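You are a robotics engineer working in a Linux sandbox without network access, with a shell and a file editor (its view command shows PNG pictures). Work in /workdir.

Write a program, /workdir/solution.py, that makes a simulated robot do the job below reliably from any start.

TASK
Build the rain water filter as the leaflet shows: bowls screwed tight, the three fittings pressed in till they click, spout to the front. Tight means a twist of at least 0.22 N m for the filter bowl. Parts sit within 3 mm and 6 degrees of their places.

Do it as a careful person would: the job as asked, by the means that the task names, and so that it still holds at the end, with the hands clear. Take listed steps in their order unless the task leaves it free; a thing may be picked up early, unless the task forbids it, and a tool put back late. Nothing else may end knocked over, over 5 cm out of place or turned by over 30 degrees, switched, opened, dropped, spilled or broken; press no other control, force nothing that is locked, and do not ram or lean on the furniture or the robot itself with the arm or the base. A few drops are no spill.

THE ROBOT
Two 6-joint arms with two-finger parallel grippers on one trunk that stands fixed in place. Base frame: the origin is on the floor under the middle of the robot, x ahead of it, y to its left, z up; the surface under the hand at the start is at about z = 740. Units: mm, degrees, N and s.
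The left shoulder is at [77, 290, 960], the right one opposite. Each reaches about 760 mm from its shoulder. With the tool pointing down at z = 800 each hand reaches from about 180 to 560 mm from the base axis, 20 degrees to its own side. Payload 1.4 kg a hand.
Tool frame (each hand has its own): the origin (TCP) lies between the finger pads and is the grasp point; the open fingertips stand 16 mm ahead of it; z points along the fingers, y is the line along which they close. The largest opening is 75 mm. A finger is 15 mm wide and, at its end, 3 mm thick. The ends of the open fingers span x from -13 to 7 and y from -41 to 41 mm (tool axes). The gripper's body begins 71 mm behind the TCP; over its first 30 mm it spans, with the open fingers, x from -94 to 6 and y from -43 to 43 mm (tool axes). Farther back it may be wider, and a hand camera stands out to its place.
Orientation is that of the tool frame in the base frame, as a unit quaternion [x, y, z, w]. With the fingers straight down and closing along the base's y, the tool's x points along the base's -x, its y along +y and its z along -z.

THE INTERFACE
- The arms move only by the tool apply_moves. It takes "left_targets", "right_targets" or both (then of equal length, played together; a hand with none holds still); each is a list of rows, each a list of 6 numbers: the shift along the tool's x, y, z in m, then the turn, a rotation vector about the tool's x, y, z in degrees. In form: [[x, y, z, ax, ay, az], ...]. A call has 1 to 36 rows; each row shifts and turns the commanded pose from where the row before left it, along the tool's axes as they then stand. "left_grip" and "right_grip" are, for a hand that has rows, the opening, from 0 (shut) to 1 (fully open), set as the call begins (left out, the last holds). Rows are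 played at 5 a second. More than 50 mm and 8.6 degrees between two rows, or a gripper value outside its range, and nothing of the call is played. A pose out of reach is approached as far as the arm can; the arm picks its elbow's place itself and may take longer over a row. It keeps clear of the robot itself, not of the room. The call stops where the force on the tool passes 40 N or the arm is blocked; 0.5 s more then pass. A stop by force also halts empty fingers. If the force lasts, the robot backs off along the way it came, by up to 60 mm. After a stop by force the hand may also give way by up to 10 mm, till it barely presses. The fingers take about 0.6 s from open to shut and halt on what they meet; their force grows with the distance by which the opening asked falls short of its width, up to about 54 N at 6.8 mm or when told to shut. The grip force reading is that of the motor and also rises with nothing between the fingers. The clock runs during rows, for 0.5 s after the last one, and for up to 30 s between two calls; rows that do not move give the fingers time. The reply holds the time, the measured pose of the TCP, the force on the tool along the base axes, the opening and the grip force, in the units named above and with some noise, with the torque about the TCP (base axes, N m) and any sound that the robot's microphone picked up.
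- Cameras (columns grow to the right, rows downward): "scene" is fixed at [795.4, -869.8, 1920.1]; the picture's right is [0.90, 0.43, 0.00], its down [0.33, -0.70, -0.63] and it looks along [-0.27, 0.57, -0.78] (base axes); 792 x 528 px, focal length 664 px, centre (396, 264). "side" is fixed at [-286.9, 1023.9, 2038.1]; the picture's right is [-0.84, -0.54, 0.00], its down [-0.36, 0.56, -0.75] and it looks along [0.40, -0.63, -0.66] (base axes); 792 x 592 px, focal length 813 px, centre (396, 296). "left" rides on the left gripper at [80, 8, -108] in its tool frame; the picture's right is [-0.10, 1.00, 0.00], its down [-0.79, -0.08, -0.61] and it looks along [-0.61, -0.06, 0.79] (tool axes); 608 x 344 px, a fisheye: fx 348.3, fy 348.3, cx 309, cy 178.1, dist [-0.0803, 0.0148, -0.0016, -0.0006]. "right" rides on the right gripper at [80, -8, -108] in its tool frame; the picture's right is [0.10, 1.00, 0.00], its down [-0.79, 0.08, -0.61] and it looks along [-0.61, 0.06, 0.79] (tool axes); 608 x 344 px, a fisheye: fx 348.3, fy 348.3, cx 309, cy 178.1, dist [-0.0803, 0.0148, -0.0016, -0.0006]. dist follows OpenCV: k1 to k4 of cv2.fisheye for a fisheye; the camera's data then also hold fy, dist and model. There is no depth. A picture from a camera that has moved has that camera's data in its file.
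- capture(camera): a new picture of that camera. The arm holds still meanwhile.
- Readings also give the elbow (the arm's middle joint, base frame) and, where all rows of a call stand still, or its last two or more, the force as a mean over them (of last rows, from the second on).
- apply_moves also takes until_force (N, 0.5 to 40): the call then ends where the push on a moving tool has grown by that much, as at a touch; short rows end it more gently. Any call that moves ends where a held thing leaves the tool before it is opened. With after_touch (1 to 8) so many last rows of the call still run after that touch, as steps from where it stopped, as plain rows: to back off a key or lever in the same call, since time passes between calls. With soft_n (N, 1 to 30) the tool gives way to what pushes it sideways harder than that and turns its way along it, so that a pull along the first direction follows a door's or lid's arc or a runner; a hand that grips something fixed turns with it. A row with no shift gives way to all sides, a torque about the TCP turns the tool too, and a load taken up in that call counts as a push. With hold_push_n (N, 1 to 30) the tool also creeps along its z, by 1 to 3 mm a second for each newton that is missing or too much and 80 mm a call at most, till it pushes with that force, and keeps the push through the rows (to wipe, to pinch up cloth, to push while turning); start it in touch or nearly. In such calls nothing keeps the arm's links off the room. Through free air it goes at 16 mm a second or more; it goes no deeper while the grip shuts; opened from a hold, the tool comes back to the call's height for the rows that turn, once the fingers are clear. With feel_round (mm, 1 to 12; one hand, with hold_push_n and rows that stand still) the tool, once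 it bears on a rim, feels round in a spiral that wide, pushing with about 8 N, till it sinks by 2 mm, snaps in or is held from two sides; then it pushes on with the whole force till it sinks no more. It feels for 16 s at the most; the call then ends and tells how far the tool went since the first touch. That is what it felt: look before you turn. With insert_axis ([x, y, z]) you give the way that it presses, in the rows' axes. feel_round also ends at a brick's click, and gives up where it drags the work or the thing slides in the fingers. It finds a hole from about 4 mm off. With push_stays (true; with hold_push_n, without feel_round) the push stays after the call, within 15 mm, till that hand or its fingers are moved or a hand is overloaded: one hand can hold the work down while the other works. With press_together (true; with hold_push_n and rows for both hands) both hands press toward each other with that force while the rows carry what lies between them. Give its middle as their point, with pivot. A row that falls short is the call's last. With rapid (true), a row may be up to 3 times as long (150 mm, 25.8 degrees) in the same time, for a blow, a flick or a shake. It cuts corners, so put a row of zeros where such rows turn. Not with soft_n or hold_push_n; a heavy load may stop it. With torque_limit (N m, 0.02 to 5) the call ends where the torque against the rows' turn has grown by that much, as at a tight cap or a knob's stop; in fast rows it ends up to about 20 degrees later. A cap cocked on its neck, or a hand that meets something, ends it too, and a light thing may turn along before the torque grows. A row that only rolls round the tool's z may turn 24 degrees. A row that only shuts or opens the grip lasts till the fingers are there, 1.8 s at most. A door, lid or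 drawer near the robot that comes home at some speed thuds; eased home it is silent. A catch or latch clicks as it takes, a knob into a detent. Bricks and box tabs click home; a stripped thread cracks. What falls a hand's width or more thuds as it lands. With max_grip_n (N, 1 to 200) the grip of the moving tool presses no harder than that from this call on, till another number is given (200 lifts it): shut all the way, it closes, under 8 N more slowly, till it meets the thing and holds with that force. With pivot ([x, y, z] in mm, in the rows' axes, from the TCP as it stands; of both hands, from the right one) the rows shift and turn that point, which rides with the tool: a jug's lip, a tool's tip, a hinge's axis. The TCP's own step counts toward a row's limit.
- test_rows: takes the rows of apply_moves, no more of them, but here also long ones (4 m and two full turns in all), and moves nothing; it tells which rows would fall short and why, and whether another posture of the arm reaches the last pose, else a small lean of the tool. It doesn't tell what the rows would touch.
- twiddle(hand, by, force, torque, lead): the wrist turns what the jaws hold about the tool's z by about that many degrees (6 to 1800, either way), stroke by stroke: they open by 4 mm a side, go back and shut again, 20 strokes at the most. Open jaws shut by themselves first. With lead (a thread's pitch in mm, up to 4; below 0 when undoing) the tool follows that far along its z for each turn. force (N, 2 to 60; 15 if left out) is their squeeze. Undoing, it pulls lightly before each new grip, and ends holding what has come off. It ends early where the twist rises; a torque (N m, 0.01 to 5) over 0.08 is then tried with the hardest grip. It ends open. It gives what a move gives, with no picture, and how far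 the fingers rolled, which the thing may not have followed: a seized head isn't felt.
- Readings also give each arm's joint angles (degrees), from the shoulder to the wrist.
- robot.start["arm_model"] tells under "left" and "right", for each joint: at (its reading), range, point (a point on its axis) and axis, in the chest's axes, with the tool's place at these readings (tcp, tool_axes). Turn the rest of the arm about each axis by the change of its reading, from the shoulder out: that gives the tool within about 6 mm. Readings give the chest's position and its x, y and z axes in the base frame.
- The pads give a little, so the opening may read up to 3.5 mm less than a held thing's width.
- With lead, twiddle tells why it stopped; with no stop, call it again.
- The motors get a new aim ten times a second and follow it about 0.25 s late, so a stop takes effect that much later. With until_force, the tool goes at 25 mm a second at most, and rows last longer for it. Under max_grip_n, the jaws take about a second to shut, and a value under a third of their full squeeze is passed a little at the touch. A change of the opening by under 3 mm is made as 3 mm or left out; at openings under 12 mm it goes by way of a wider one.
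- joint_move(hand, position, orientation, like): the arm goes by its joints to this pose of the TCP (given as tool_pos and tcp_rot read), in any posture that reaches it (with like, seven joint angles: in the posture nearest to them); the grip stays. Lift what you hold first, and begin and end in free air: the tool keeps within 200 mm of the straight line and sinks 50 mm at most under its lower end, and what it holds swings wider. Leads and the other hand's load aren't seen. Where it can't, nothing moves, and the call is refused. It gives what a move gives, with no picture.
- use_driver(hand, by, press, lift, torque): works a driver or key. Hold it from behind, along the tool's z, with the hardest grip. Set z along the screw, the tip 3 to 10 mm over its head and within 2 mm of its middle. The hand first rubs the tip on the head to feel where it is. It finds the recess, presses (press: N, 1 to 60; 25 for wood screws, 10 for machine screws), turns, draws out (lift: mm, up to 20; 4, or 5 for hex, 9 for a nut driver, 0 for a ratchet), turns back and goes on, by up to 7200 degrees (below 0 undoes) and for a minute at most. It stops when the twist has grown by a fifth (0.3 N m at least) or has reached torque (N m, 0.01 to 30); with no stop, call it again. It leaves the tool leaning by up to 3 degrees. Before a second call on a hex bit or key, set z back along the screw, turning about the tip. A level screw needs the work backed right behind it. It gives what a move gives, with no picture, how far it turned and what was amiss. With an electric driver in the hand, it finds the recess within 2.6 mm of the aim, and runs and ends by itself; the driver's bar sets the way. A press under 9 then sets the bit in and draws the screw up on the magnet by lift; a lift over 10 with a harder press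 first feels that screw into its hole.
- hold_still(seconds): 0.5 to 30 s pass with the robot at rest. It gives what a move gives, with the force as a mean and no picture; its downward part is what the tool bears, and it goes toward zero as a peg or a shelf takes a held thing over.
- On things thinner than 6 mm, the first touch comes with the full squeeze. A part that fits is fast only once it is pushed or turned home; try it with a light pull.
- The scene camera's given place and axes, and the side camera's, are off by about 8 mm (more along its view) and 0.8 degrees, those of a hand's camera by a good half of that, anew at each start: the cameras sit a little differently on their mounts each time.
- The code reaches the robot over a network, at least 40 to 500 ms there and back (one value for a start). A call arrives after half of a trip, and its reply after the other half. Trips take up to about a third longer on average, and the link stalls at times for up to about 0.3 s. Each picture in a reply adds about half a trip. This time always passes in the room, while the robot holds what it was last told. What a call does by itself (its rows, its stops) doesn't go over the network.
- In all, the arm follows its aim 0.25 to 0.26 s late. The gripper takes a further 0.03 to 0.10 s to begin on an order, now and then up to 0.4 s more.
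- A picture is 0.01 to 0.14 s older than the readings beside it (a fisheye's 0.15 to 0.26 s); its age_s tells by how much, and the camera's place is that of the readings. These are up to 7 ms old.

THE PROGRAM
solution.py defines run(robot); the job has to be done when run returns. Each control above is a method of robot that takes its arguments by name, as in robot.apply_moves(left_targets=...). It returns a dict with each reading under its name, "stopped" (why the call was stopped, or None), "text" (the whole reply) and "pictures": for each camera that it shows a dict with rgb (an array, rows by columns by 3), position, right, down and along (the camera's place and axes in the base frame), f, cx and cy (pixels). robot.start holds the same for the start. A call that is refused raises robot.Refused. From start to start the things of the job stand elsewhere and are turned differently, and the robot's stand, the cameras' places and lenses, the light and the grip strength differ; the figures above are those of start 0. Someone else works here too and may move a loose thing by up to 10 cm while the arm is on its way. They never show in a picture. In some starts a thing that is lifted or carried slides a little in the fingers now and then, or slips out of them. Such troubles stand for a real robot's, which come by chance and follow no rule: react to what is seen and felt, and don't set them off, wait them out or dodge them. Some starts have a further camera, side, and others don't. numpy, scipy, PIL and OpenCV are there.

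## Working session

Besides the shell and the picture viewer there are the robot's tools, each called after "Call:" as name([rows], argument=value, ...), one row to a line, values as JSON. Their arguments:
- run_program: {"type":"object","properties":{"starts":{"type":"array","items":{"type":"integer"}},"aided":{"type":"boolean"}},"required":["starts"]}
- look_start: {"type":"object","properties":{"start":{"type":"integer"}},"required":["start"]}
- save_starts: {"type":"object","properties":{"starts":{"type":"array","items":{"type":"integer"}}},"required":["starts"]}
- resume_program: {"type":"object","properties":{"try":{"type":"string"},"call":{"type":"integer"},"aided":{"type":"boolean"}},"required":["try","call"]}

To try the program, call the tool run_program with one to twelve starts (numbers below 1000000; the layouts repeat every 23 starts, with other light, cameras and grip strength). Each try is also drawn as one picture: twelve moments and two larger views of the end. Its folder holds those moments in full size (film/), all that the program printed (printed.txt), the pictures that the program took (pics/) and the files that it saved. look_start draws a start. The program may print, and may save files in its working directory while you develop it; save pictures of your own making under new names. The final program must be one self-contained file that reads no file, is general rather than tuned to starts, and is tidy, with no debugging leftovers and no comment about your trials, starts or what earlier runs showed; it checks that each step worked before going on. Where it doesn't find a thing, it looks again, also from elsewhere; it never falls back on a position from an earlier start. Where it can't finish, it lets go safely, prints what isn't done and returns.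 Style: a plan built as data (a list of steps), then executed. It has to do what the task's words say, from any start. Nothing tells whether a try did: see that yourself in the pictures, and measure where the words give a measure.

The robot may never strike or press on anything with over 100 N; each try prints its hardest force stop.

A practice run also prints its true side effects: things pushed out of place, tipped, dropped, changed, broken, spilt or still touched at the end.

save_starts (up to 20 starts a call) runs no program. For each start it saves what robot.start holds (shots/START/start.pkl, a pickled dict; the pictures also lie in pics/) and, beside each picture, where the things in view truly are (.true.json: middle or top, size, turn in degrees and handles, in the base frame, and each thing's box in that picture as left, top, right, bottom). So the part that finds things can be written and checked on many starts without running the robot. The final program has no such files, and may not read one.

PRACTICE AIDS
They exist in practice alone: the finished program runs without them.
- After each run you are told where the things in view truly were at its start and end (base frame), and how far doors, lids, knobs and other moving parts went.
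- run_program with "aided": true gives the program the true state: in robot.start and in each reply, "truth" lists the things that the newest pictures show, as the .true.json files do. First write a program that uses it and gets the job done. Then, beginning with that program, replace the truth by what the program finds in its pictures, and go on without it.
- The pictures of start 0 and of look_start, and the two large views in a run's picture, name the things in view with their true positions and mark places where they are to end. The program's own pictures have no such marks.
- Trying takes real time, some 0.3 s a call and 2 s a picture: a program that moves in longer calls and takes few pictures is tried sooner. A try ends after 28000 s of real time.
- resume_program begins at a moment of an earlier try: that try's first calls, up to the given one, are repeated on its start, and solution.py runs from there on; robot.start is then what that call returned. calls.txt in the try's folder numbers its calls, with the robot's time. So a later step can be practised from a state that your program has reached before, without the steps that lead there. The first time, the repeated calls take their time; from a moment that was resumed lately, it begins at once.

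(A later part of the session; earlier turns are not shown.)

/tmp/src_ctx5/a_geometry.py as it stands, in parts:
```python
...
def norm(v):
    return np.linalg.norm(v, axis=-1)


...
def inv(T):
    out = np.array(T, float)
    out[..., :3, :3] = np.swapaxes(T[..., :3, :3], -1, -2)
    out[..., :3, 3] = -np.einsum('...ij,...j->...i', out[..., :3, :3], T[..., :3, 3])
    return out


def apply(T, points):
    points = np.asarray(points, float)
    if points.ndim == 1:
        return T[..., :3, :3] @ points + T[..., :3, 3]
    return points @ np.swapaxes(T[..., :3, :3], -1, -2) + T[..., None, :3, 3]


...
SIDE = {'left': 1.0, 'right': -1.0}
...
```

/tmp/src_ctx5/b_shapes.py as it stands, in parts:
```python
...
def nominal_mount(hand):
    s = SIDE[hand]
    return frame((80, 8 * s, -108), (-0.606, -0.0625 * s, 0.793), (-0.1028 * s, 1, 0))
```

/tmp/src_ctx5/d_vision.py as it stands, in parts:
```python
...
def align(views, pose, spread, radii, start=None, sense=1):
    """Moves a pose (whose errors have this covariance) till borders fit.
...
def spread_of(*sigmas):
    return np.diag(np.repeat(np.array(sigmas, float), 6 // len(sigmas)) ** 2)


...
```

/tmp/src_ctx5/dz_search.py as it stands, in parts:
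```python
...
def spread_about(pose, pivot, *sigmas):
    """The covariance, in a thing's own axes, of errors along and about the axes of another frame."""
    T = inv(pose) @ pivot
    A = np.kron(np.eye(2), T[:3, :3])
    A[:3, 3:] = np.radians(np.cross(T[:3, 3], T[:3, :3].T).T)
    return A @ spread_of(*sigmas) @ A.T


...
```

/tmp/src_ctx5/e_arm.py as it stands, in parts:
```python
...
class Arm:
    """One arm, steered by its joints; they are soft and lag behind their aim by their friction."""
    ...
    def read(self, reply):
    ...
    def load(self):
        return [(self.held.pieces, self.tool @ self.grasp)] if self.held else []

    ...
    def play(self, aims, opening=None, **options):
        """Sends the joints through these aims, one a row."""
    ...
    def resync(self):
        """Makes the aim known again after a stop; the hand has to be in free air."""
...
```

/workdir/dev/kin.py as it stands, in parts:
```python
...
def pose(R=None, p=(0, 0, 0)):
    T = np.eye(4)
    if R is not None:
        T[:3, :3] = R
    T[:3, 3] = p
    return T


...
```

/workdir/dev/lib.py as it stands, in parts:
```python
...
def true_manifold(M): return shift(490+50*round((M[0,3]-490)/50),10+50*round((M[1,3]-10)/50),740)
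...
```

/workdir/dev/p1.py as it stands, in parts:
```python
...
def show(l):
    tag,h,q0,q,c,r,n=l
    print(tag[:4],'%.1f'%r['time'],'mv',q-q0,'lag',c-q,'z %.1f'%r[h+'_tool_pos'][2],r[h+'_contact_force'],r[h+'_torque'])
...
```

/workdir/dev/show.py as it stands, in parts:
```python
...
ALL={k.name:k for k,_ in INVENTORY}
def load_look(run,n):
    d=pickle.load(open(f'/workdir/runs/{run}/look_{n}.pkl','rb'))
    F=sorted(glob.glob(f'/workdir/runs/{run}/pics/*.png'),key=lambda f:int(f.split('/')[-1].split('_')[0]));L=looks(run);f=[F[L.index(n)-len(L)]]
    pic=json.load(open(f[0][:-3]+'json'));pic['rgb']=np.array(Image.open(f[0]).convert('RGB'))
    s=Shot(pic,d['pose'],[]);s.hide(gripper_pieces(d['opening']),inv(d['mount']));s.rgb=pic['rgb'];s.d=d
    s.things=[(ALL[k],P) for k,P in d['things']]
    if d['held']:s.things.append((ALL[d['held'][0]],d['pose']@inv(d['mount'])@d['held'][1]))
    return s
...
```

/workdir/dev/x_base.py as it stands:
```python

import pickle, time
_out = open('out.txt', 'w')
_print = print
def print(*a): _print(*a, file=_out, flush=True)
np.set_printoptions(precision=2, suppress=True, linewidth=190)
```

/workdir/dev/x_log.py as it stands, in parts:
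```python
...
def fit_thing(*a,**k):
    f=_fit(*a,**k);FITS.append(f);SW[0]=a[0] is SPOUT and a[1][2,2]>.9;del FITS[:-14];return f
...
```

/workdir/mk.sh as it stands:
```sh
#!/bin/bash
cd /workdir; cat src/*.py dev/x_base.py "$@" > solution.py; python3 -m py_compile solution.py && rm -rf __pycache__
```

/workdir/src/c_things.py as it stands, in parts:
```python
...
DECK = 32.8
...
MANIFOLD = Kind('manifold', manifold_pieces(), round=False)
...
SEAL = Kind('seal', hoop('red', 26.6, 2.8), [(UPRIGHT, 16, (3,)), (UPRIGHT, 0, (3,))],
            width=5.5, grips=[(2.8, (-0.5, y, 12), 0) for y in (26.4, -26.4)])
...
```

```bash
cd /workdir; ls runs; cat runs/022*/out.txt | cut -c1-200 | head -150
```

```text
002_start1
004_start0
005_start13
005_start14
005_start2
006_start14
007_start13
008_start14
009_start14
010_start0
010_start10
010_start6
011_start11
011_start16
011_start20
011_start22
011_start7
011_start8
012_start13
013_start13
014_start13
015_start13
016_start13
017_start13
018_start0
019_start0
019_start10
019_start2
019_start6
020_start1
020_start3
020_start5
020_start7
020_start8
020_start9
021_start3
022_start9
 418 1130 == clear hose tail 197.0 cpu1
 418 1130 == clear gauge 150.0 cpu1
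 418 1130 == clear spout -178.0 cpu2
 418 1130 == place bowl -105.0 cpu2
 418 1130  take bowl r q[-3,68,51,72,96,-23] tilt16 roll0 o75
 419 1140 TEXT right joints allow a turn about the tool's z of: [140.0, -90.0]
 420 1140   aim at[460,-359,767] tilt91 | true-est[1.2,0.9,0.6] tilt91 118/227
 425 1154   gripped 54.7 miss [0.4,-0.3,-0.8] 
 429 1169   inhand [-2.3] [1.3,0.4,-0.3] 78/244 25/246 o54.7 at[537,-149,917] tilt2 | true-est[-2.4,-1.5,-0.2] tilt1 bias None
 429 1169   lower r q[26,33,132,-61,115,6] tilt75 roll0 o75 to [540.0,-145.0,786.8]
 438 1196    down [1.7,0.1,1.3] F [1.1,-0.4,4.1]
 443 1204  SEEK bowl at[540,-145,836] tilt0 | true-est[0.0,0.0,-9.1] tilt0 10/162
 449 1220   found at[540,-145,828] tilt0 | true-est[-0.1,0.4,-0.9] tilt0 244/422
 449 1220   confirm at[540,-145,828] tilt0 | true-est[-0.1,0.4,-0.9] tilt0 244/422
 449 1220  take bowl r q[19,43,77,36,94,10] tilt22 roll0 o75
 451 1226   aim at[541,-145,828] tilt0 | true-est[-1.1,0.1,-0.8] tilt0 71/183
 454 1235   gripped 54.6 miss [1.2,0.1,1.0] 
 457 1242   inhand [-2.9] [1.8,-0.3,-1.9] 70/216 86/222 o54.6 at[534,-148,921] tilt1 | true-est[2.6,-0.4,-1.0] tilt1 bias [0.4,0.1,0.4]
 457 1242   lower r q[19,42,75,38,97,17] tilt22 roll0 o75 to [540.0,-145.0,786.8]
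 460 1251    settle [[3.8,0.8,-8.1],[1.6,-0.2,-7.1],[0.2,-0.1,-3.0]] F [13.8,3.7,2.4]
 467 1272    settle [[2.1,0.9,-2.8],[-4.0,-2.7,-3.3],[-2.8,-0.4,-5.0],[-2.9,-0.3,-4.7],[-2.7,-0.2,-4.5],[1.4,-1.2,-3.2]] F [3.4,-0.1,0.7]
 468 1274    down [1.8,-0.3,1.4] F [7.0,0.8,4.6]
 473 1282   confirm at[540,-145,829] tilt0 | true-est[0.0,-0.1,-2.4] tilt0 57/148
 473 1282  take bowl r q[19,43,76,38,98,20] tilt22 roll0 o75
 475 1286   aim at[541,-146,828] tilt0 | true-est[-1.2,0.7,-1.4] tilt0 66/187
 479 1298   gripped 55.0 miss [-0.1,0.5,0.5] 
 482 1305   inhand [-2.3] [1.6,-0.0,-0.2] 75/217 85/218 o55.0 at[538,-145,915] tilt1 | true-est[1.8,0.6,-0.1] tilt1 bias [0.6,0.1,0.7]
 482 1305   lower r q[19,42,76,38,97,17] tilt22 roll0 o75 to [540.0,-145.0,786.8]
 488 1324    down [-2.0,0.3,-0.6] F [2.9,-0.0,5.3]
 493 1332   confirm at[540,-145,836] tilt0 | true-est[-0.0,0.0,0.4] tilt0 62/163
 493 1332 == screw bowl -105.0 cpu10
 495 1340   aim at[540,-145,836] tilt0 | true-est[-0.0,0.0,0.4] tilt0 16/24
 500 1355   gripped 55.3 miss [-0.7,0.2,0.6] r q[15,53,58,60,68,-75] tilt22 roll0 o75
 573 1546    swing -30 torque 0.69 [3.0,11.4,9.3]
 578 1555    swing -2 torque 0.60 [-0.5,4.4,12.3]
 579 1557    swing -3 torque 0.83 [-0.5,4.3,11.9]
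 583 1565   turned -1113.0 free torque [10.0,12.0,15.0]
 583 1565 == place hose tail 197.0 cpu12
 583 1565  take hose tail r q[29,46,91,40,89,-57] tilt0 roll0 o42
 589 1586   aim at[434,-141,749] tilt90 | true-est[0.7,-0.1,1.0] tilt90 119/151
 593 1597   gripped 18.6 miss [-2.0,0.5,-2.0] 
 596 1607   inhand [1.5] [-0.2,-0.2,-0.7] 40/59 43/60 o18.6 at[380,-398,789] tilt88 | true-est[0.8,2.4,-0.5] tilt90 bias None
 596 1607   lower r q[-10,34,115,28,90,-71] tilt0 roll0 o42 to [396.9,-379.3,749.8]
 601 1622    down [-0.1,0.7,0.2] F [0.9,0.1,5.2]
 606 1630   confirm at[384,-398,750] tilt90 | true-est[0.6,0.7,0.0] tilt90 59/70
 606 1630  take hose tail r q[-42,44,117,26,54,74] tilt37 roll0 o42
 610 1645   aim at[384,-397,750] tilt90 | true-est[1.5,0.0,-0.3] tilt90 107/149
 613 1653   gripped 18.6 miss [1.2,-0.4,-0.5] 
 617 1668   inhand [0.0] [0.0,0.0,0.0] 11/80 18/60 o18.6 at[540,153,831] tilt1 | true-est[-0.5,-0.1,-0.1] tilt2 bias [0.0,1.3,-0.0]
 617 1668   lower r q[49,64,60,4,110,16] tilt53 roll0 o42 to [540.0,157.0,776.9]
 620 1678    settle [[2.3,-4.4,-0.7],[0.2,-2.2,-0.6],[0.6,-0.4,2.5]] F [1.3,0.4,3.7]
 622 1683    push 3 [-0.7,199.0,34.8] F [3.8,3.1,4.0]
 622 1683    down [-0.8,0.6,-2.1] F [3.8,3.1,4.0]
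 627 1692   confirm at[540,158,801] tilt0 | true-est[0.2,-0.7,-2.2] tilt0 34/51
 627 1692 == press hose tail 197.0 cpu16
 629 1701 TEXT left joints allow a turn about the tool's z of: [120.0, -120.0]
 631 1707   aim at[539,156,800] tilt0 135/139
 636 1721   gripped 10.2 miss [-0.0,-1.2,0.1] l q[9,57,58,64,83,101] tilt7 roll0 o34
 637 1722    push 6 [-2.6,195.0,35.4] F [7.5,-0.8,9.9]
 638 1724    push 12 [-3.7,195.9,33.8] F [-4.5,1.2,13.2]
 639 1725    push 17 [-4.5,195.7,32.8] F [-5.8,1.0,17.9]
 640 1727 heard: snap
 640 1727    push 22 [-6.8,196.2,29.5] F [-2.3,0.5,22.4]
 644 1735 == place gauge 150.0 cpu17
 644 1735  take gauge l q[41,39,113,-11,77,-13] tilt40 roll0 o58
 649 1752   aim at[405,-40,753] tilt63 | true-est[0.1,0.3,0.1] tilt61 69/94
 654 1766   gripped 35.0 miss [-1.6,-1.5,-0.1] 
 658 1782   inhand [-10.4] [-3.3,0.1,-0.0] 45/94 60/95 o35.0 at[543,111,832] tilt11 | true-est[1.6,-2.7,-0.2] tilt3 bias None
 660 1784   inhand [-0.4] [0.4,0.1,-0.7] 58/87 58/90 o35.0 at[539,108,827] tilt1 | true-est[2.6,-2.5,-0.2] tilt10 bias None
 660 1784   lower l q[8,59,66,51,58,101] tilt32 roll0 o58 to [540.0,110.0,776.9]
 664 1795    push 3 [1.4,149.8,45.6] F [2.8,0.7,6.3]
 669 1808    push 3 [3.6,148.6,45.9] F [-5.8,1.5,5.4]
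 676 1827    push 3 [-0.7,150.1,45.7] F [1.1,0.3,5.6]
 680 1837    push 3 [2.8,151.8,45.9] F [-5.6,0.9,6.2]
 684 1847    push 3 [-0.5,148.6,45.9] F [-1.3,1.1,5.8]
 689 1860    push 3 [3.4,149.5,46.1] F [-2.6,0.2,4.4]
 697 1882    push 3 [3.4,147.5,46.2] F [0.1,1.3,5.7]
 702 1895    push 3 [5.3,149.2,45.9] F [-1.4,1.2,5.2]
 705 1902    push 3 [-2.4,150.5,45.1] F [-5.6,1.4,5.6]
 711 1918    push 3 [3.8,150.9,46.1] F [2.0,0.5,5.7]
 716 1932    settle [[0.2,4.4,-5.9],[-4.3,1.2,-4.4],[-1.5,-1.2,-4.5],[-1.3,-0.3,-4.4],[-0.1,-0.1,-3.5]] F [6.6,0.0,-0.6]
 718 1937    push 3 [-0.5,146.8,45.4] F [2.6,-0.2,2.5]
 724 1953    push 3 [4.7,148.4,46.3] F [1.0,0.8,5.0]
 731 1971    push 3 [-1.5,152.5,44.8] F [5.3,0.3,2.2]
 736 1984    push 3 [2.4,153.2,45.7] F [-4.4,1.0,5.1]
 741 1997    settle [[-3.3,0.9,-4.5],[-1.7,1.0,-4.5],[0.3,-0.2,-4.1],[1.6,1.1,-1.6],[-0.3,-0.1,-3.9]] F [5.7,0.6,-0.9]
 743 2001    push 3 [-2.2,147.0,45.7] F [6.8,0.5,2.4]
 750 2020    push 3 [2.1,146.4,45.9] F [0.5,0.7,5.4]
 757 2038    push 3 [1.7,154.0,45.7] F [0.9,0.4,1.7]
 763 2054    push 3 [0.5,154.4,44.6] F [2.1,0.2,4.8]
 767 2064    push 3 [2.0,145.5,44.8] F [-5.3,1.0,3.2]
Trouble: the gauge does not go into its hole.
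 767 2064  recover
 772 2081   inhand [-0.1] [0.0,0.1,0.1] 27/44 34/47 o34.7 at[400,448,808] tilt64 | true-est[-1.7,-0.9,-0.8] tilt52 bias None
 772 2081   lower l q[-31,27,126,12,66,-56] tilt29 roll0 o58 to [400.6,431.0,744.6]
 778 2098    down [-1.4,-1.3,2.5] F [-0.7,-0.8,6.7]
 783 2107   confirm at[382,436,754] tilt63 | true-est[-0.2,-0.1,-0.9] tilt61 35/56
 784 2109 == place gauge 150.0 cpu23
 784 2109  take gauge l q[-36,26,132,3,56,-59] tilt40 roll0 o58
 788 2115   aim at[381,435,754] tilt63 | true-est[0.6,0.7,-0.6] tilt61 83/110
 792 2126   gripped 36.0 miss [-0.6,-1.7,-0.6] 
 796 2140   inhand [-2.5] [0.3,0.1,0.3] 50/98 47/103 o36.0 at[546,104,840] tilt3 | true-est[-0.4,-0.0,-0.7] tilt9 bias None
 796 2140   lower l q[10,58,62,56,68,103] tilt22 roll0 o58 to [540.0,110.0,776.9]
 802 2158    settle [[1.9,-3.7,5.0],[3.7,0.6,1.2],[2.4,1.7,0.6],[-1.8,-0.4,-4.0],[-1.0,1.5,-3.8],[-0.4,0.7,-4.6]] F [6.6,0.2,0.5]
 804 2162    push 3 [0.6,150.0,44.9] F [4.8,0.8,4.5]
 808 2172    push 3 [1.5,151.4,42.4] F [0.8,1.1,3.7]
 813 2186    settle [[-3.0,1.3,-4.1],[-7.3,-0.0,-4.0],[1.8,1.1,-4.4],[-0.0,0.1,-4.1],[-0.9,-0.4,-4.0]] F [9.0,-0.1,-0.3]
 815 2190    push 3 [1.8,152.6,43.2] F [8.7,-2.8,2.3]
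 822 2209    push 3 [2.1,152.4,37.7] F [5.1,-2.6,4.3]
 822 2209    down [2.1,2.4,0.8] F [5.1,-2.6,4.3]
 827 2217   confirm at[540,110,797] tilt0 | true-est[0.3,0.2,-2.2] tilt0 70/97
 827 2217 == press gauge 150.0 cpu25
 829 2221   aim at[540,110,797] tilt0 | true-est[-0.0,0.0,-2.2] tilt0 152/162
 830 2225    OFF l aim [15.4,58.6,57.3,62.9,81.6,107.0] d [0.4,-1.4,5.5,-2.9,-1.2,0.3] F [0.1,0.8,2.8] 9
 834 2236   gripped 34.7 miss [-0.9,-1.9,0.5] l q[15,60,54,65,83,107] tilt7 roll0 o58
 835 2237    OFF l aim [15.6,60.9,58.4,66.9,85.1,106.8] d [0.4,0.5,5.3,1.1,2.3,0.3] F [-2.3,1.0,6.3] 3
 835 2237    push 6 [-2.9,149.1,37.0] F [-2.3,1.0,6.3]
 836 2239    push 12 [-3.6,149.5,35.6] F [-0.2,0.4,11.2]
 837 2240 heard: snap
 837 2240    push 17 [-3.8,150.1,33.6] F [4.0,-0.3,17.0]
 841 2249 == place spout -178.0 cpu25
 841 2249  take spout r q[1,20,152,-21,51,-63] tilt45 roll-7 o33
 848 2272   aim at[377,-226,750] tilt90 yaw69 | true-est[-0.0,-1.0,-1.7] tilt90 yaw-21 118/241
 853 2286   gripped 19.4 miss [-2.1,1.4,-1.5] 
 857 2301   inhand [6.3] [0.8,0.0,2.9] 43/114 102/151 o19.4 at[522,-209,836] tilt6 yaw-103 | true-est[0.2,-3.1,-0.8] tilt1 yaw-104 bias None
 859 2304   inhand [-7.8] [-3.4,-0.2,0.0] 41/97 55/115 o19.4 at[522,-218,835] tilt8 yaw-104 | true-est[-0.3,-1.2,0.2] tilt7 yaw-106 bias None
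 861 2307   inhand [1.6] [0.8,-0.1,0.1] 53/117 64/127 o19.4 at[522,-211,836] tilt1 yaw-104 | true-est[1.8,-0.7,0.8] tilt0 yaw-105 bias None
 861 2307   lower r q[-9,64,65,57,44,76] tilt46 roll0 o43 back to [540.0,-218.0,776.9]
 868 2327    push 3 [3.5,-174.7,44.8] F [1.8,-1.0,5.7]
 873 2341    settle [[1.6,0.3,0.3],[-3.1,1.1,-4.8],[-2.0,0.3,-2.5],[2.3,-0.6,1.2],[1.1,-0.7,2.3]] F [0.8,-0.4,2.4]
 875 2346    push 3 [3.6,-176.0,44.9] F [-2.3,1.1,5.8]
 881 2362    push 3 [-1.5,-174.9,34.2] F [-1.7,0.4,4.6]
 881 2362    down [-1.5,3.1,-2.7] F [-1.7,0.4,4.6]
 886 2369   confirm at[519,-212,803] tilt2 yaw-104 | true-est[-0.4,0.4,-1.9] tilt2 yaw-105 73/114
 886 2369 == press spout -178.0 cpu28
 886 2369   astray 14.6 at[519,-212,803] tilt2 yaw-104 | true-est[-0.4,0.4,-1.9] tilt2 yaw-105 73/114
 889 2379   aim at[521,-212,804] tilt0 yaw-104 | true-est[-2.1,0.2,-2.7] tilt2 yaw-105 73/114
 894 2394   gripped 19.6 miss [1.4,0.8,0.0] r q[10,48,74,41,92,8] tilt15 roll0 o33
 895 2396   astray 14.6 at[519,-212,803] tilt2 yaw-104 | true-est[-0.4,0.4,-1.9] tilt2 yaw-105 73/114
 896 2396   astray -0.8 at[519,-218,801] tilt3 yaw-89 | true-est[-0.4,0.1,-0.1] tilt2 yaw-89 71/129
 897 2398    push 6 [0.5,-176.4,37.3] F [-0.4,-0.1,7.1]
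 898 2400 heard: snap
 898 2400    push 12 [0.5,-176.6,34.8] F [3.6,0.8,14.3]
The filter is built.
 903 2413 END pics 41 cpu29
```

```bash
cd /workdir; export OMP_NUM_THREADS=1 OPENBLAS_NUM_THREADS=1; cat dev/show.py; cat dev/lib.py; ./mk.sh dev/x_log.py; python3 dev/show.py 022_start9 full 0 429 658 796 857
```

```text
"""show.py run kindname half_mm calls... : crops with overlay"""
exec(open('/workdir/dev/lib.py').read())
ALL={k.name:k for k,_ in INVENTORY}
def load_look(run,n):
    d=pickle.load(open(f'/workdir/runs/{run}/look_{n}.pkl','rb'))
    F=sorted(glob.glob(f'/workdir/runs/{run}/pics/*.png'),key=lambda f:int(f.split('/')[-1].split('_')[0]));L=looks(run);f=[F[L.index(n)-len(L)]]
    pic=json.load(open(f[0][:-3]+'json'));pic['rgb']=np.array(Image.open(f[0]).convert('RGB'))
    s=Shot(pic,d['pose'],[]);s.hide(gripper_pieces(d['opening']),inv(d['mount']));s.rgb=pic['rgb'];s.d=d
    s.things=[(ALL[k],P) for k,P in d['things']]
    if d['held']:s.things.append((ALL[d['held'][0]],d['pose']@inv(d['mount'])@d['held'][1]))
    return s
def looks(run):return sorted(int(f.split('_')[-1][:-4]) for f in glob.glob(f'/workdir/runs/{run}/look_*.pkl'))
if __name__=='__main__':
    run,name,half=sys.argv[1:4];ims=[];L=looks(run)
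    for n in sys.argv[4:]:
        n=max(k for k in L if k<=int(n));s=load_look(run,n)
        if name=='full':ims.append(s.rgb);continue
        if name[0]=='@':p=apply(s.d['M'],eval(name[1:]))
        else:
            c=[(k,P) for k,P in s.things if k.name.startswith(name)];k,P=c[-1] if s.d['held'] else min(c,key=lambda t:norm(t[1][:3,3]-apply(s.pose,(0,0,170))));p=apply(P,k.middle)
        im=crop(s,p,float(half),300,[(k.pieces,P) for k,P in s.things if norm(apply(P,k.middle)-p)<60]);cv2.putText(im,str(n),(3,14),0,.5,(255,255,0));ims.append(im)
    tile(ims,min(len(ims),2 if name=='full' else 4))
import glob,sys,pickle,os
_n=os.environ.get('UPTO','z')
exec(compile(''.join(open(f).read() for f in sorted(glob.glob('/workdir/src/*.py')) if os.path.basename(f)[0]<=_n),'/workdir/dev/_all.py','exec'))
open('/workdir/dev/_all.py','w').write(''.join(open(f).read() for f in sorted(glob.glob('/workdir/src/*.py'))))
from PIL import Image
np.set_printoptions(precision=2,suppress=True,linewidth=190)
def tile(ims,cols,out='/workdir/v/a.png'):
    ims=list(ims)+[0*ims[0]]*(-len(ims)%cols)
    Image.fromarray(np.vstack([np.hstack(ims[i:i+cols]) for i in range(0,len(ims),cols)])).save(out)
def dots(im,uv,scale,col=(255,255,0)):
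    for u,v in (uv+.5)*scale-.5: cv2.circle(im,(int(round(u)),int(round(v))),0 if scale<2 else 1,col,-1)
import json
def true_manifold(M): return shift(490+50*round((M[0,3]-490)/50),10+50*round((M[1,3]-10)/50),740)
def load_shots(run):
    """shots with poses in the true base frame"""
    M,truth,S=pickle.load(open(f'/workdir/runs/{run}/shots.pkl','rb'));Mt=true_manifold(M);out=[];tints={h:[] for h in SIDE}
    for d in S:
        s=Shot(d['pic'],Mt@inv(M)@d['pose'],tints[d['hand']]);s.hide(gripper_pieces(d['opening']),inv(d['mount']));s.rgb=d['pic']['rgb'];s.truth=d['truth'];s.sighted=d['sighted'];s.hand=d['hand'];out.append(s)
    return Mt,truth,out
def crop(s,p,half_mm,size=300,things=(),gamma=1):
    """upright virtual pinhole crop about a point"""
    eye=s.pose[:3,3];V=frame(eye,p-eye,np.cross(p-eye,UP));k=half_mm/norm(p-eye)
    a=(np.arange(size)+.5-size/2)/(size/2)*k;u,v=np.meshgrid(a,a)
    im=cv2.remap(s.rgb,*[np.ascontiguousarray(x,'f4') for x in np.moveaxis(s.pixels(apply(V,np.dstack([u,v,1+0*u]))),-1,0)],cv2.INTER_CUBIC)
    if gamma!=1: im=(255*(im/255.)**gamma).astype('u1')
    for pieces,T in things:
        P=s.lens.borders(pieces,inv(s.pose)@T,spacing=2.5)[0] if isinstance(pieces,list) else pieces
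        X=apply(inv(V)@T,P)
        for x,y in X[:,:2]/X[:,2:]/k*size/2+size/2-.5: cv2.circle(im,(int(round(x)),int(round(y))),0,(255,0,255),-1)
    return im
def nearest(S,p,n=2):
    ok=[s for s in S if s.sees(p+np.array([[0,0,0],[14,0,0],[-14,0,0],[0,14,0],[0,-14,0]]),12).all()]
    return sorted(ok,key=lambda s:norm(s.pose[:3,3]-p))[:n]
RUNS=['010_start0','010_start6','010_start10','011_start7','011_start8','011_start11','011_start16','011_start20','011_start22']
def all_truth(T,S):
    out=list(T)
    for s in S:
        for t in s.truth or []:
            old=[o for o in out if o['name']==t['name'] and norm(np.array(o['centre'])-t['centre'])<5]
            if not old:out.append(t)
    return out
```

View /workdir/v/a.png

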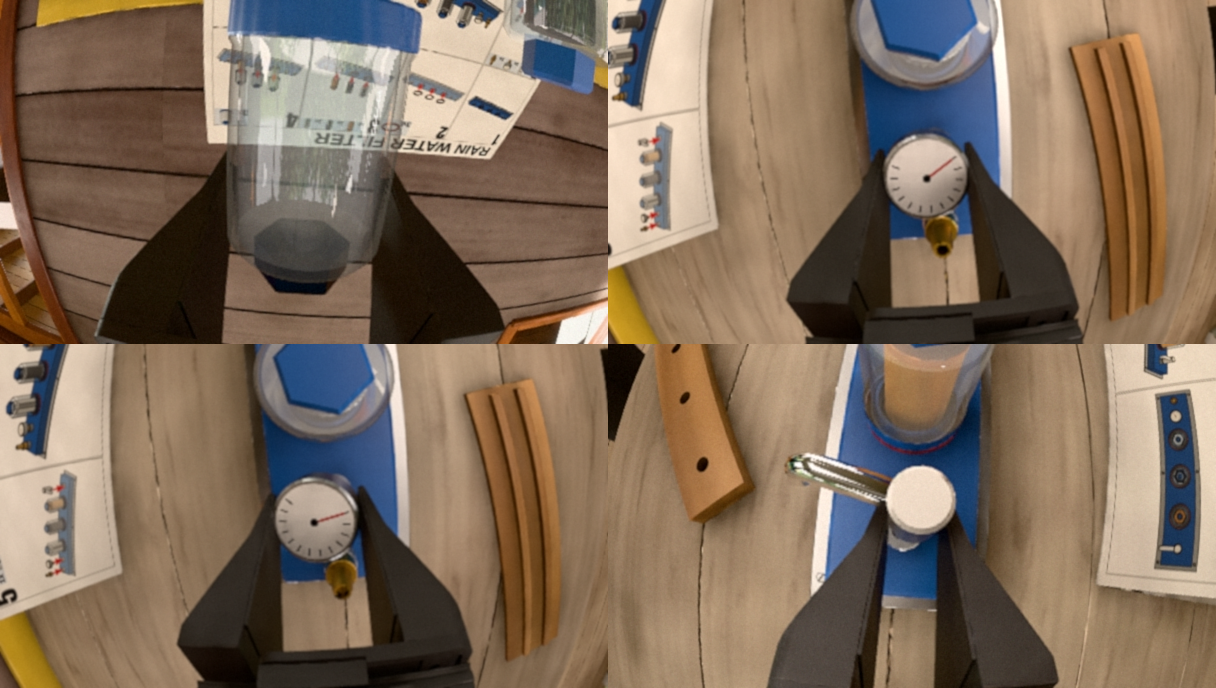

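```bash
cd /workdir; export OMP_NUM_THREADS=1 OPENBLAS_NUM_THREADS=1; cat > dev/t35.py <<'E'
import sys;sys.argv=['x'];__name__='x'
exec(open('/workdir/dev/show.py').read())
NAMES={'seal':'rubber seal','bowl':'filter bowl','gauge':'pressure gauge','spout':'outlet spout'}
def sight(s,hand,M,others,plate,spread):
    def wanted(points, inner, outer):
        return np.where(inner == 'blue', (points[:, 2] > 5) & (points[:, 2] < DECK + 0.1) & np.isin(outer,('table','plate') if plate else ('table',)),
                            (inner == 'hole') | (outer == 'blue'))
    def match(T, radius):
        camera = M @ inv(T)
        return s.match(MANIFOLD.pieces, T, radius, [(p, inv(camera) @ at) for p, at in others], wanted)
    mount=nominal_mount(hand);handle=s.pose@inv(mount)
    view = (lambda P: (inv(P @ mount) @ M, inv(mount)), match)
    h,H,g,ag,ex=align([view],handle,spread,(10,6,3,2),handle,-1)
    return h@mount,ag,ex
out=[]
for f in sorted(glob.glob('/workdir/runs/*/out.txt')):
    run=f.split('/')[-2]
    if run<'019':continue
    prev=''
    for l in open(f):
        if 'inhand' in l and 'inhand' not in prev:
            n=int(l.split()[0]);s=load_look(run,n);d=s.d;k=ALL[d['held'][0]];M=d['M'];back=M@inv(true_manifold(M))
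            T=[t for t in d['truth'] if t['name']==NAMES.get(k.name,k.name)]
            P=s.things[-1][1]
            if not T or abs(apply(inv(M),P[:3,3])[0])>30:continue
            t=min(T,key=lambda t:norm(apply(back,t['centre'])-apply(P,k.middle)));c=apply(back,t['centre'])
            sc=[(MANIFOLD.pieces,M)]+[(kk.pieces,p) for kk,p in s.things[:-1]];roll=5 if k is SEAL else 1
            tool=d['pose']@inv(d['mount'])
            F=fit_thing(k,P,spread_about(P,tool,2,.4,2,roll,2,roll),[s],sc,(4,3,2,1.5),slack=.2)
            rel=inv(s.pose)@F.pose
            txt='%s %d %-6s %s e0%s'%(run,n,k.name[:6],'N' if 'None' in l else 's',c-apply(F.pose,k.middle))
            row=[c-apply(F.pose,k.middle)]
            for plate in (0,1):
                cam,ag,ex=sight(s,d['hand'],M,[(kk.pieces,p) for kk,p in s.things],plate,spread_of(2,.4))
                e=c-apply(cam@rel,k.middle);txt+=' | %d/%d %s'%(ag,ex,e);row.append(e)
            out.append(('None' in l,k.name,row))
            if 'None' in l:print(txt)
        prev=l
for none in (True,False):
    E=np.array([r for n,k,r in out if n==none and k!='seal']);print(none,len(E),np.median(norm(E[...,:2]),0),np.percentile(norm(E[...,:2]),85,0))
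E
python3 dev/t35.py
```

```text
019_start0 58 seal   N e0[ 0.89  1.32 -1.88] | 0/0 [ 0.89  1.32 -1.88] | 81/88 [ 0.51  1.26 -3.08]
019_start0 110 resin  N e0[-1.91  1.21 -1.31] | 104/112 [-1.49  0.49  1.1 ] | 104/112 [-1.49  0.49  1.1 ]
019_start0 391 bowl   N e0[-0.74  0.04 -0.8 ] | 0/0 [-0.74  0.04 -0.8 ] | 0/0 [-0.74  0.04 -0.8 ]
019_start0 595 gauge  N e0[-0.36 -0.03 -0.88] | 11/19 [ 0.19  0.36 -0.5 ] | 11/19 [ 0.19  0.36 -0.5 ]
019_start10 57 seal   N e0[ 1.06  2.5  -0.78] | 0/0 [ 1.06  2.5  -0.78] | 67/75 [ 0.88  2.4  -1.69]
019_start10 72 seal   N e0[-0.29  1.63 -1.64] | 0/0 [-0.29  1.63 -1.64] | 109/112 [-0.05  1.55 -3.  ]
019_start10 156 pleate N e0[ 0.72  1.26 -1.12] | 34/71 [ 1.71  1.41 -0.82] | 34/71 [ 1.71  1.41 -0.82]
019_start10 177 bowl   N e0[ 0.84 -0.82  0.22] | 26/26 [ 2.69 -0.63  0.46] | 26/26 [ 2.69 -0.63  0.46]
019_start10 290 bowl   N e0[ 0.7  -0.9  -1.18] | 0/0 [ 0.7  -0.9  -1.18] | 76/76 [ 1.18 -0.93 -1.69]
019_start10 407 bowl   N e0[ 2.1   1.89 -1.25] | 0/0 [ 2.1   1.89 -1.25] | 0/0 [ 2.1   1.89 -1.25]
019_start10 646 spout  N e0[-0.64 -3.58 -1.37] | 14/59 [-1.06 -2.8   0.07] | 14/59 [-1.06 -2.8   0.07]
019_start2 77 seal   N e0[ 0.85  1.36 -1.99] | 0/0 [ 0.85  1.36 -1.99] | 85/90 [ 0.47  1.33 -3.86]
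019_start2 135 resin  N e0[-1.09 -0.22 -1.86] | 37/72 [ 0.52 -0.71 -0.2 ] | 37/72 [ 0.52 -0.71 -0.2 ]
019_start2 622 spout  N e0[-1.97 -1.57 -2.84] | 12/186 [-1.11 -2.08 -1.97] | 12/186 [-1.11 -2.08 -1.97]
019_start6 117 resin  N e0[-0.76  2.23 -3.46] | 51/76 [-0.68  1.06 -0.15] | 51/76 [-0.68  1.06 -0.15]
019_start6 177 bowl   N e0[  1.06   0.26 -22.57] | 0/0 [  1.06   0.26 -22.57] | 0/0 [  1.06   0.26 -22.57]
019_start6 404 bowl   N e0[ 2.63 -1.83 -0.5 ] | 5/11 [ 2.7  -1.53 -0.21] | 68/88 [ 2.66 -1.24 -1.21]
020_start1 53 seal   N e0[ 1.04 -0.43 -1.35] | 52/56 [ 0.59 -0.66 -1.38] | 96/101 [ 0.71 -1.06 -1.53]
020_start1 170 bowl   N e0[-0.11 -0.54 -1.29] | 0/0 [-0.11 -0.54 -1.29] | 0/0 [-0.11 -0.54 -1.29]
020_start1 293 bowl   N e0[ 2.38  1.69 -1.7 ] | 0/0 [ 2.38  1.69 -1.7 ] | 0/0 [ 2.38  1.69 -1.7 ]
020_start1 424 bowl   N e0[ 2.93 -2.09 -2.54] | 0/0 [ 2.93 -2.09 -2.54] | 59/68 [ 1.03 -2.13 -3.01]
020_start1 613 gauge  N e0[-0.56 -0.78 -1.12] | 21/27 [ 0.26 -0.56 -1.79] | 82/91 [ 0.17 -0.6  -2.04]
020_start3 287 bowl   N e0[ 1.19 -1.08 -2.  ] | 0/0 [ 1.19 -1.08 -2.  ] | 0/0 [ 1.19 -1.08 -2.  ]
020_start3 689 bowl   N e0[ 1.5  -0.14 -0.73] | 7/7 [ 0.51  0.2  -0.82] | 69/75 [ 0.86  0.1  -0.56]
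020_start5 182 bowl   N e0[-0.23 -1.59 -0.35] | 0/0 [-0.23 -1.59 -0.35] | 0/0 [-0.23 -1.59 -0.35]
020_start5 299 bowl   N e0[-0.28 -0.56 -1.45] | 0/0 [-0.28 -0.56 -1.45] | 0/0 [-0.28 -0.56 -1.45]
020_start5 416 bowl   N e0[ 1.94 -2.41 -3.79] | 0/0 [ 1.94 -2.41 -3.79] | 0/0 [ 1.94 -2.41 -3.79]
020_start5 599 gauge  N e0[-0.22 -1.88 -0.88] | 17/26 [ 1.52 -1.51 -1.47] | 69/83 [ 0.79 -1.16 -2.22]
020_start5 636 spout  N e0[ 0.8  -2.55 -6.86] | 31/145 [-0.53 -1.4  -4.06] | 31/145 [-0.53 -1.4  -4.06]
020_start7 57 seal   N e0[ 0.55  0.64 -1.8 ] | 59/60 [ 0.56 -0.23 -1.01] | 89/100 [ 0.94 -0.47 -1.8 ]
020_start7 78 seal   N e0[ 0.7   0.14 -0.82] | 6/10 [ 0.75  0.29 -0.96] | 96/102 [ 0.49  0.26 -0.9 ]
020_start7 180 bowl   N e0[-1.93 -0.51  1.58] | 21/22 [-0.95 -0.32  1.84] | 21/22 [-0.95 -0.32  1.84]
020_start7 303 bowl   N e0[-0.88 -0.41 -1.81] | 0/0 [-0.88 -0.41 -1.81] | 0/0 [-0.88 -0.41 -1.81]
020_start7 648 bowl   N e0[ 2.15 -1.1  -1.46] | 8/8 [ 0.7  -1.46 -1.38] | 61/68 [ 1.24 -1.29 -3.32]
020_start8 120 resin  N e0[ 0.5   1.88 -1.78] | 57/87 [ 0.06  0.15 -0.18] | 57/87 [ 0.06  0.15 -0.18]
020_start8 185 bowl   N e0[ 0.82 -0.6  -0.91] | 0/0 [ 0.82 -0.6  -0.91] | 0/0 [ 0.82 -0.6  -0.91]
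020_start8 316 bowl   N e0[-1.11 -0.72  0.17] | 75/83 [-0.58  0.47  1.05] | 75/83 [-0.58  0.47  1.05]
020_start8 447 bowl   N e0[ 1.07 -1.27 -0.63] | 10/20 [ 0.26 -0.65 -0.77] | 69/85 [ 0.37 -1.09 -2.35]
020_start8 662 gauge  N e0[ 1.48 -0.28  0.02] | 15/26 [ 0.77 -1.51 -0.72] | 69/81 [ 1.2  -1.42 -0.9 ]
020_start8 700 spout  N e0[ 0.7   0.   -3.49] | 19/24 [-0.85  1.09 -3.58] | 82/92 [-0.81  1.07 -3.08]
020_start9 136 resin  N e0[-0.49  1.47 -1.98] | 51/95 [ 0.31  0.14 -0.13] | 51/95 [ 0.31  0.14 -0.13]
020_start9 195 bowl   N e0[ 1.29 -1.26 -0.27] | 0/0 [ 1.29 -1.26 -0.27] | 0/0 [ 1.29 -1.26 -0.27]
020_start9 310 bowl   N e0[-0.9  -0.54 -0.82] | 0/0 [-0.9  -0.54 -0.82] | 0/0 [-0.9  -0.54 -0.82]
020_start9 428 bowl   N e0[-2.88 -1.63 -0.66] | 0/0 [-2.88 -1.63 -0.66] | 0/0 [-2.88 -1.63 -0.66]
022_start9 429 bowl   N e0[-3.43 -1.49  0.24] | 0/0 [-3.43 -1.49  0.24] | 0/0 [-3.43 -1.49  0.24]
022_start9 658 gauge  N e0[ 1.76 -1.47  0.76] | 13/17 [ 1.31 -2.31  0.38] | 61/70 [ 1.34 -2.14  0.04]
022_start9 796 gauge  N e0[-0.43 -0.02 -0.61] | 13/16 [-0.83 -1.53 -1.27] | 62/66 [-1.62 -1.07 -2.06]
022_start9 857 spout  N e0[ 0.35 -1.67 -1.27] | 23/25 [-0.17 -1.6  -1.99] | 93/94 [-0.81 -1.87 -1.23]
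True 41 [1.61 1.57 1.5 ] [2.91 2.91 2.83]
False 46 [0.92 0.83 0.87] [1.51 1.39 1.38]
```

```bash
cd /workdir; python3 - <<'E'
import pickle,glob,numpy as np
np.set_printoptions(precision=2,suppress=True,linewidth=190)
for run in ('022_start9','020_start8','020_start5'):
  print(run)
  for n in sorted(int(f.split('_')[-1][:-4]) for f in glob.glob(f'runs/{run}/state_*.pkl'))[-9:]:
    st=pickle.load(open(f'runs/{run}/state_{n}.pkl','rb'))
    for h in ('left',):
        a=st['arms'][h];print(n,h[0],a['aim'],'d',a['aim']-a['reading'],'lag+',a['lag'][1],'lag-',a['lag'][-1])
E
sed -n '655,672p' runs/022_start9/calls.txt | cut -c1-250
```

```text
022_start9
418 l [-38.45  -1.6   96.39  75.85  89.26  -0.55] d [-1.34 -0.69 -0.07  0.97 -1.05 -1.65] lag+ [0.12 1.12 1.39 0.85 0.99 0.41] lag- [-0.45 -1.6  -1.2  -1.44 -0.74 -0.55]
493 l [-38.45  -1.6   96.39  75.85  89.26  -0.55] d [-1.34 -0.69 -0.07  0.97 -1.05 -1.65] lag+ [0.12 1.12 1.39 0.85 0.99 0.41] lag- [-0.45 -1.6  -1.2  -1.44 -0.74 -0.55]
583 l [-38.45  -1.6   96.39  75.85  89.26  -0.55] d [-1.34 -0.69 -0.07  0.97 -1.05 -1.65] lag+ [0.12 1.12 1.39 0.85 0.99 0.41] lag- [-0.45 -1.6  -1.2  -1.44 -0.74 -0.55]
627 l [-38.45  -1.6   96.39  75.85  89.26  -0.55] d [-1.34 -0.69 -0.07  0.97 -1.05 -1.65] lag+ [0.12 1.12 1.39 0.85 0.99 0.41] lag- [-0.45 -1.6  -1.2  -1.44 -0.74 -0.55]
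644 l [  9.41  52.64  50.18  74.97  83.72 101.95] d [-0.1  -2.93  0.07  0.25  0.83  0.05] lag+ [-0.08  0.83  1.57  0.85  0.99  0.19] lag- [-0.45 -1.6  -1.2  -1.18 -0.73 -0.55]
784 l [-30.42  15.6  121.33  25.99  64.27 -55.37] d [-0.78 -1.91 -0.86  1.79 -1.05 -0.87] lag+ [ 0.54 -0.9   2.5   0.85  0.52  0.25] lag- [-1.04 -1.6  -1.2  -0.91 -1.29 -1.27]
827 l [  7.14  52.3   57.46  64.77  64.31 102.6 ] d [-0.35 -4.06  2.18 -0.53  0.22  0.1 ] lag+ [ 0.5  -1.49  3.74  0.85  0.48  0.36] lag- [-1.28 -1.6  -1.2  -1.97 -1.39 -1.68]
841 l [ 15.47  57.73  40.22  80.15  83.2  107.29] d [ 0.33 -2.73  4.84 -1.95  0.32  0.19] lag+ [ 0.55 -1.58  4.15  0.85  0.48  0.36] lag- [-1.28 -1.6  -1.2  -2.12 -1.32 -1.68]
886 l [-39.28  -1.6   99.15  72.88  90.48  -1.68] d [-1.26 -1.44  0.89 -0.23  0.17 -2.07] lag+ [ 0.55 -1.58  4.15  0.85  0.48  0.36] lag- [-1.28 -1.6  -1.2  -2.12 -1.32 -1.68]
020_start8
422 l [-38.55  -1.6   95.07  75.85  89.2   -0.65] d [ 0.45  0.14 -0.39  0.65 -0.1   0.25] lag+ [0.59 1.52 0.07 0.85 0.76 0.88] lag- [-0.55 -1.6  -1.2  -0.72 -0.8  -0.65]
432 l [-38.55  -1.6   95.07  75.85  89.2   -0.65] d [ 0.44  0.2  -0.42  0.66 -0.09  0.35] lag+ [0.59 1.52 0.07 0.85 0.76 0.88] lag- [-0.55 -1.6  -1.2  -0.72 -0.8  -0.65]
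461 l [-38.55  -1.6   95.07  75.85  89.2   -0.65] d [ 0.44  0.2  -0.42  0.66 -0.09  0.35] lag+ [0.59 1.52 0.07 0.85 0.76 0.88] lag- [-0.55 -1.6  -1.2  -0.72 -0.8  -0.65]
551 l [-38.55  -1.6   95.07  75.85  89.2   -0.65] d [ 0.44  0.2  -0.42  0.66 -0.09  0.35] lag+ [0.59 1.52 0.07 0.85 0.76 0.88] lag- [-0.55 -1.6  -1.2  -0.72 -0.8  -0.65]
599 l [ 14.37  25.63 112.47  -8.88  81.89  -5.95] d [ 0.5  -1.58 -1.49  1.54  0.58  0.76] lag+ [0.88 0.92 0.16 0.85 0.7  1.02] lag- [ 0.19 -1.6  -0.5  -1.18 -0.85 -0.42]
621 l [ 9.23 58.12 43.27 80.18 79.25 97.01] d [ 0.28 -2.51 -1.43  0.2  -0.73 -0.4 ] lag+ [0.91 1.09 0.28 0.85 0.7  1.  ] lag- [ 0.19 -1.6  -0.5  -0.93 -0.93 -0.42]
673 l [ 8.9  56.98 48.59 72.74 65.49 99.13] d [ 0.09 -2.09 -0.82  0.52  0.6   0.54] lag+ [0.37 1.15 0.38 0.85 0.68 0.79] lag- [ 0.19 -1.6  -0.5  -0.83 -0.93 -0.42]
686 l [ 11.8   58.66  42.96  77.83  74.04 101.33] d [ 0.24 -0.97 -1.84  1.06  0.56  0.32] lag+ [0.51 1.3  0.32 0.85 0.74 0.79] lag- [ 0.19 -1.6  -0.5  -0.66 -0.93 -0.42]
731 l [-37.81  -1.6   95.32  74.34  90.74  -0.42] d [-0.17 -1.02  1.15  0.49  0.62 -0.41] lag+ [0.51 1.3  0.32 0.85 0.74 0.79] lag- [ 0.19 -1.6  -0.5  -0.66 -0.93 -0.42]
020_start5
318 l [-38.45  -1.6   95.97  75.85  89.11  -0.6 ] d [-0.36 -1.19  0.78  0.64 -0.29 -0.8 ] lag+ [0.68 0.7  0.97 0.85 0.72 0.93] lag- [-0.45 -1.6  -1.2  -0.92 -0.89 -0.6 ]
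406 l [-38.45  -1.6   95.97  75.85  89.11  -0.6 ] d [-0.36 -1.19  0.78  0.64 -0.29 -0.8 ] lag+ [0.68 0.7  0.97 0.85 0.72 0.93] lag- [-0.45 -1.6  -1.2  -0.92 -0.89 -0.6 ]
435 l [-38.45  -1.6   95.97  75.85  89.11  -0.6 ] d [-0.36 -1.19  0.78  0.64 -0.29 -0.8 ] lag+ [0.68 0.7  0.97 0.85 0.72 0.93] lag- [-0.45 -1.6  -1.2  -0.92 -0.89 -0.6 ]
525 l [-38.45  -1.6   95.97  75.85  89.11  -0.6 ] d [-0.36 -1.19  0.78  0.64 -0.29 -0.8 ] lag+ [0.68 0.7  0.97 0.85 0.72 0.93] lag- [-0.45 -1.6  -1.2  -0.92 -0.89 -0.6 ]
549 l [-7.74 43.75 84.93 53.91 45.8  80.46] d [ 0.29 -2.64  0.29 -0.22 -1.01  0.77] lag+ [0.62 0.73 1.1  0.85 0.81 0.92] lag- [-0.45 -1.6  -1.2  -0.86 -1.21 -0.6 ]
564 l [ 7.72 38.41 75.87 61.34 89.67 84.49] d [ 0.38 -2.05 -0.55  0.59 -0.51  0.6 ] lag+ [0.59 0.76 1.16 0.85 0.81 0.9 ] lag- [-0.45 -1.6  -1.2  -0.81 -0.96 -0.6 ]
609 l [ 5.6  35.23 84.99 52.21 69.18 97.52] d [ 0.4  -2.37 -0.58  0.63  0.78  0.82] lag+ [0.69 0.57 1.15 0.85 0.89 1.05] lag- [-0.45 -1.6  -1.2  -0.69 -0.96 -0.6 ]
621 l [13.95 38.88 72.55 63.07 89.54 91.11] d [ 0.45 -2.24 -0.83  0.7  -0.36  0.61] lag+ [0.67 0.61 1.24 0.85 0.89 1.06] lag- [-0.45 -1.6  -1.2  -0.7  -0.84 -0.6 ]
669 l [-38.45  -1.6   96.24  75.85  89.16  -0.6 ] d [-0.69 -1.24 -0.37  1.89 -0.42 -1.21] lag+ [0.67 0.61 1.24 0.85 0.89 1.06] lag- [-0.45 -1.6  -1.2  -0.7  -0.84 -0.6 ]
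655 1769.2 s apply_moves
656 1777.8 s apply_moves
657 1781.5 s apply_moves
658 1781.8 s capture
659 1784.5 s apply_moves
660 1784.9 s capture
661 1787.8 s apply_moves
662 1790.7 s apply_moves
663 1793.5 s apply_moves
664 1795.0 s apply_moves
665 1797.8 s apply_moves
666 1800.7 s apply_moves
667 1803.5 s apply_moves
668 1806.6 s apply_moves
669 1808.1 s apply_moves
670 1810.9 s apply_moves
671 1813.8 s apply_moves
672 1816.6 s apply_moves
```

```bash
cd /workdir; cat > dev/x_sync.py <<'E'
def run(robot):
    for hand in SIDE:
        a=Arm(robot,hand)
        if hand=='right':a.read(robot.hold_still(seconds=.5))
        for rs in (0,1):
            if rs:a.resync()
            for q in ([-10,10,90,70,90,0],[-10,35,45,55,90,60]):
                q=np.array(q,float);D=[]
                for s in (1,-1):
                    a.play([q-s*5]*2+[q-s*2,q-s*1,q,q,q]);D.append(a.aim-a.reading)
                _print(hand[0],rs,q[2],'bias',(D[0]+D[1])/2,'lag',(D[0]-D[1])/2)
            a.play([np.array([-38.0, 0, 95, 75, 90, 0])]*3)
E
./mk.sh dev/x_sync.py
```

```text
(no output)
```

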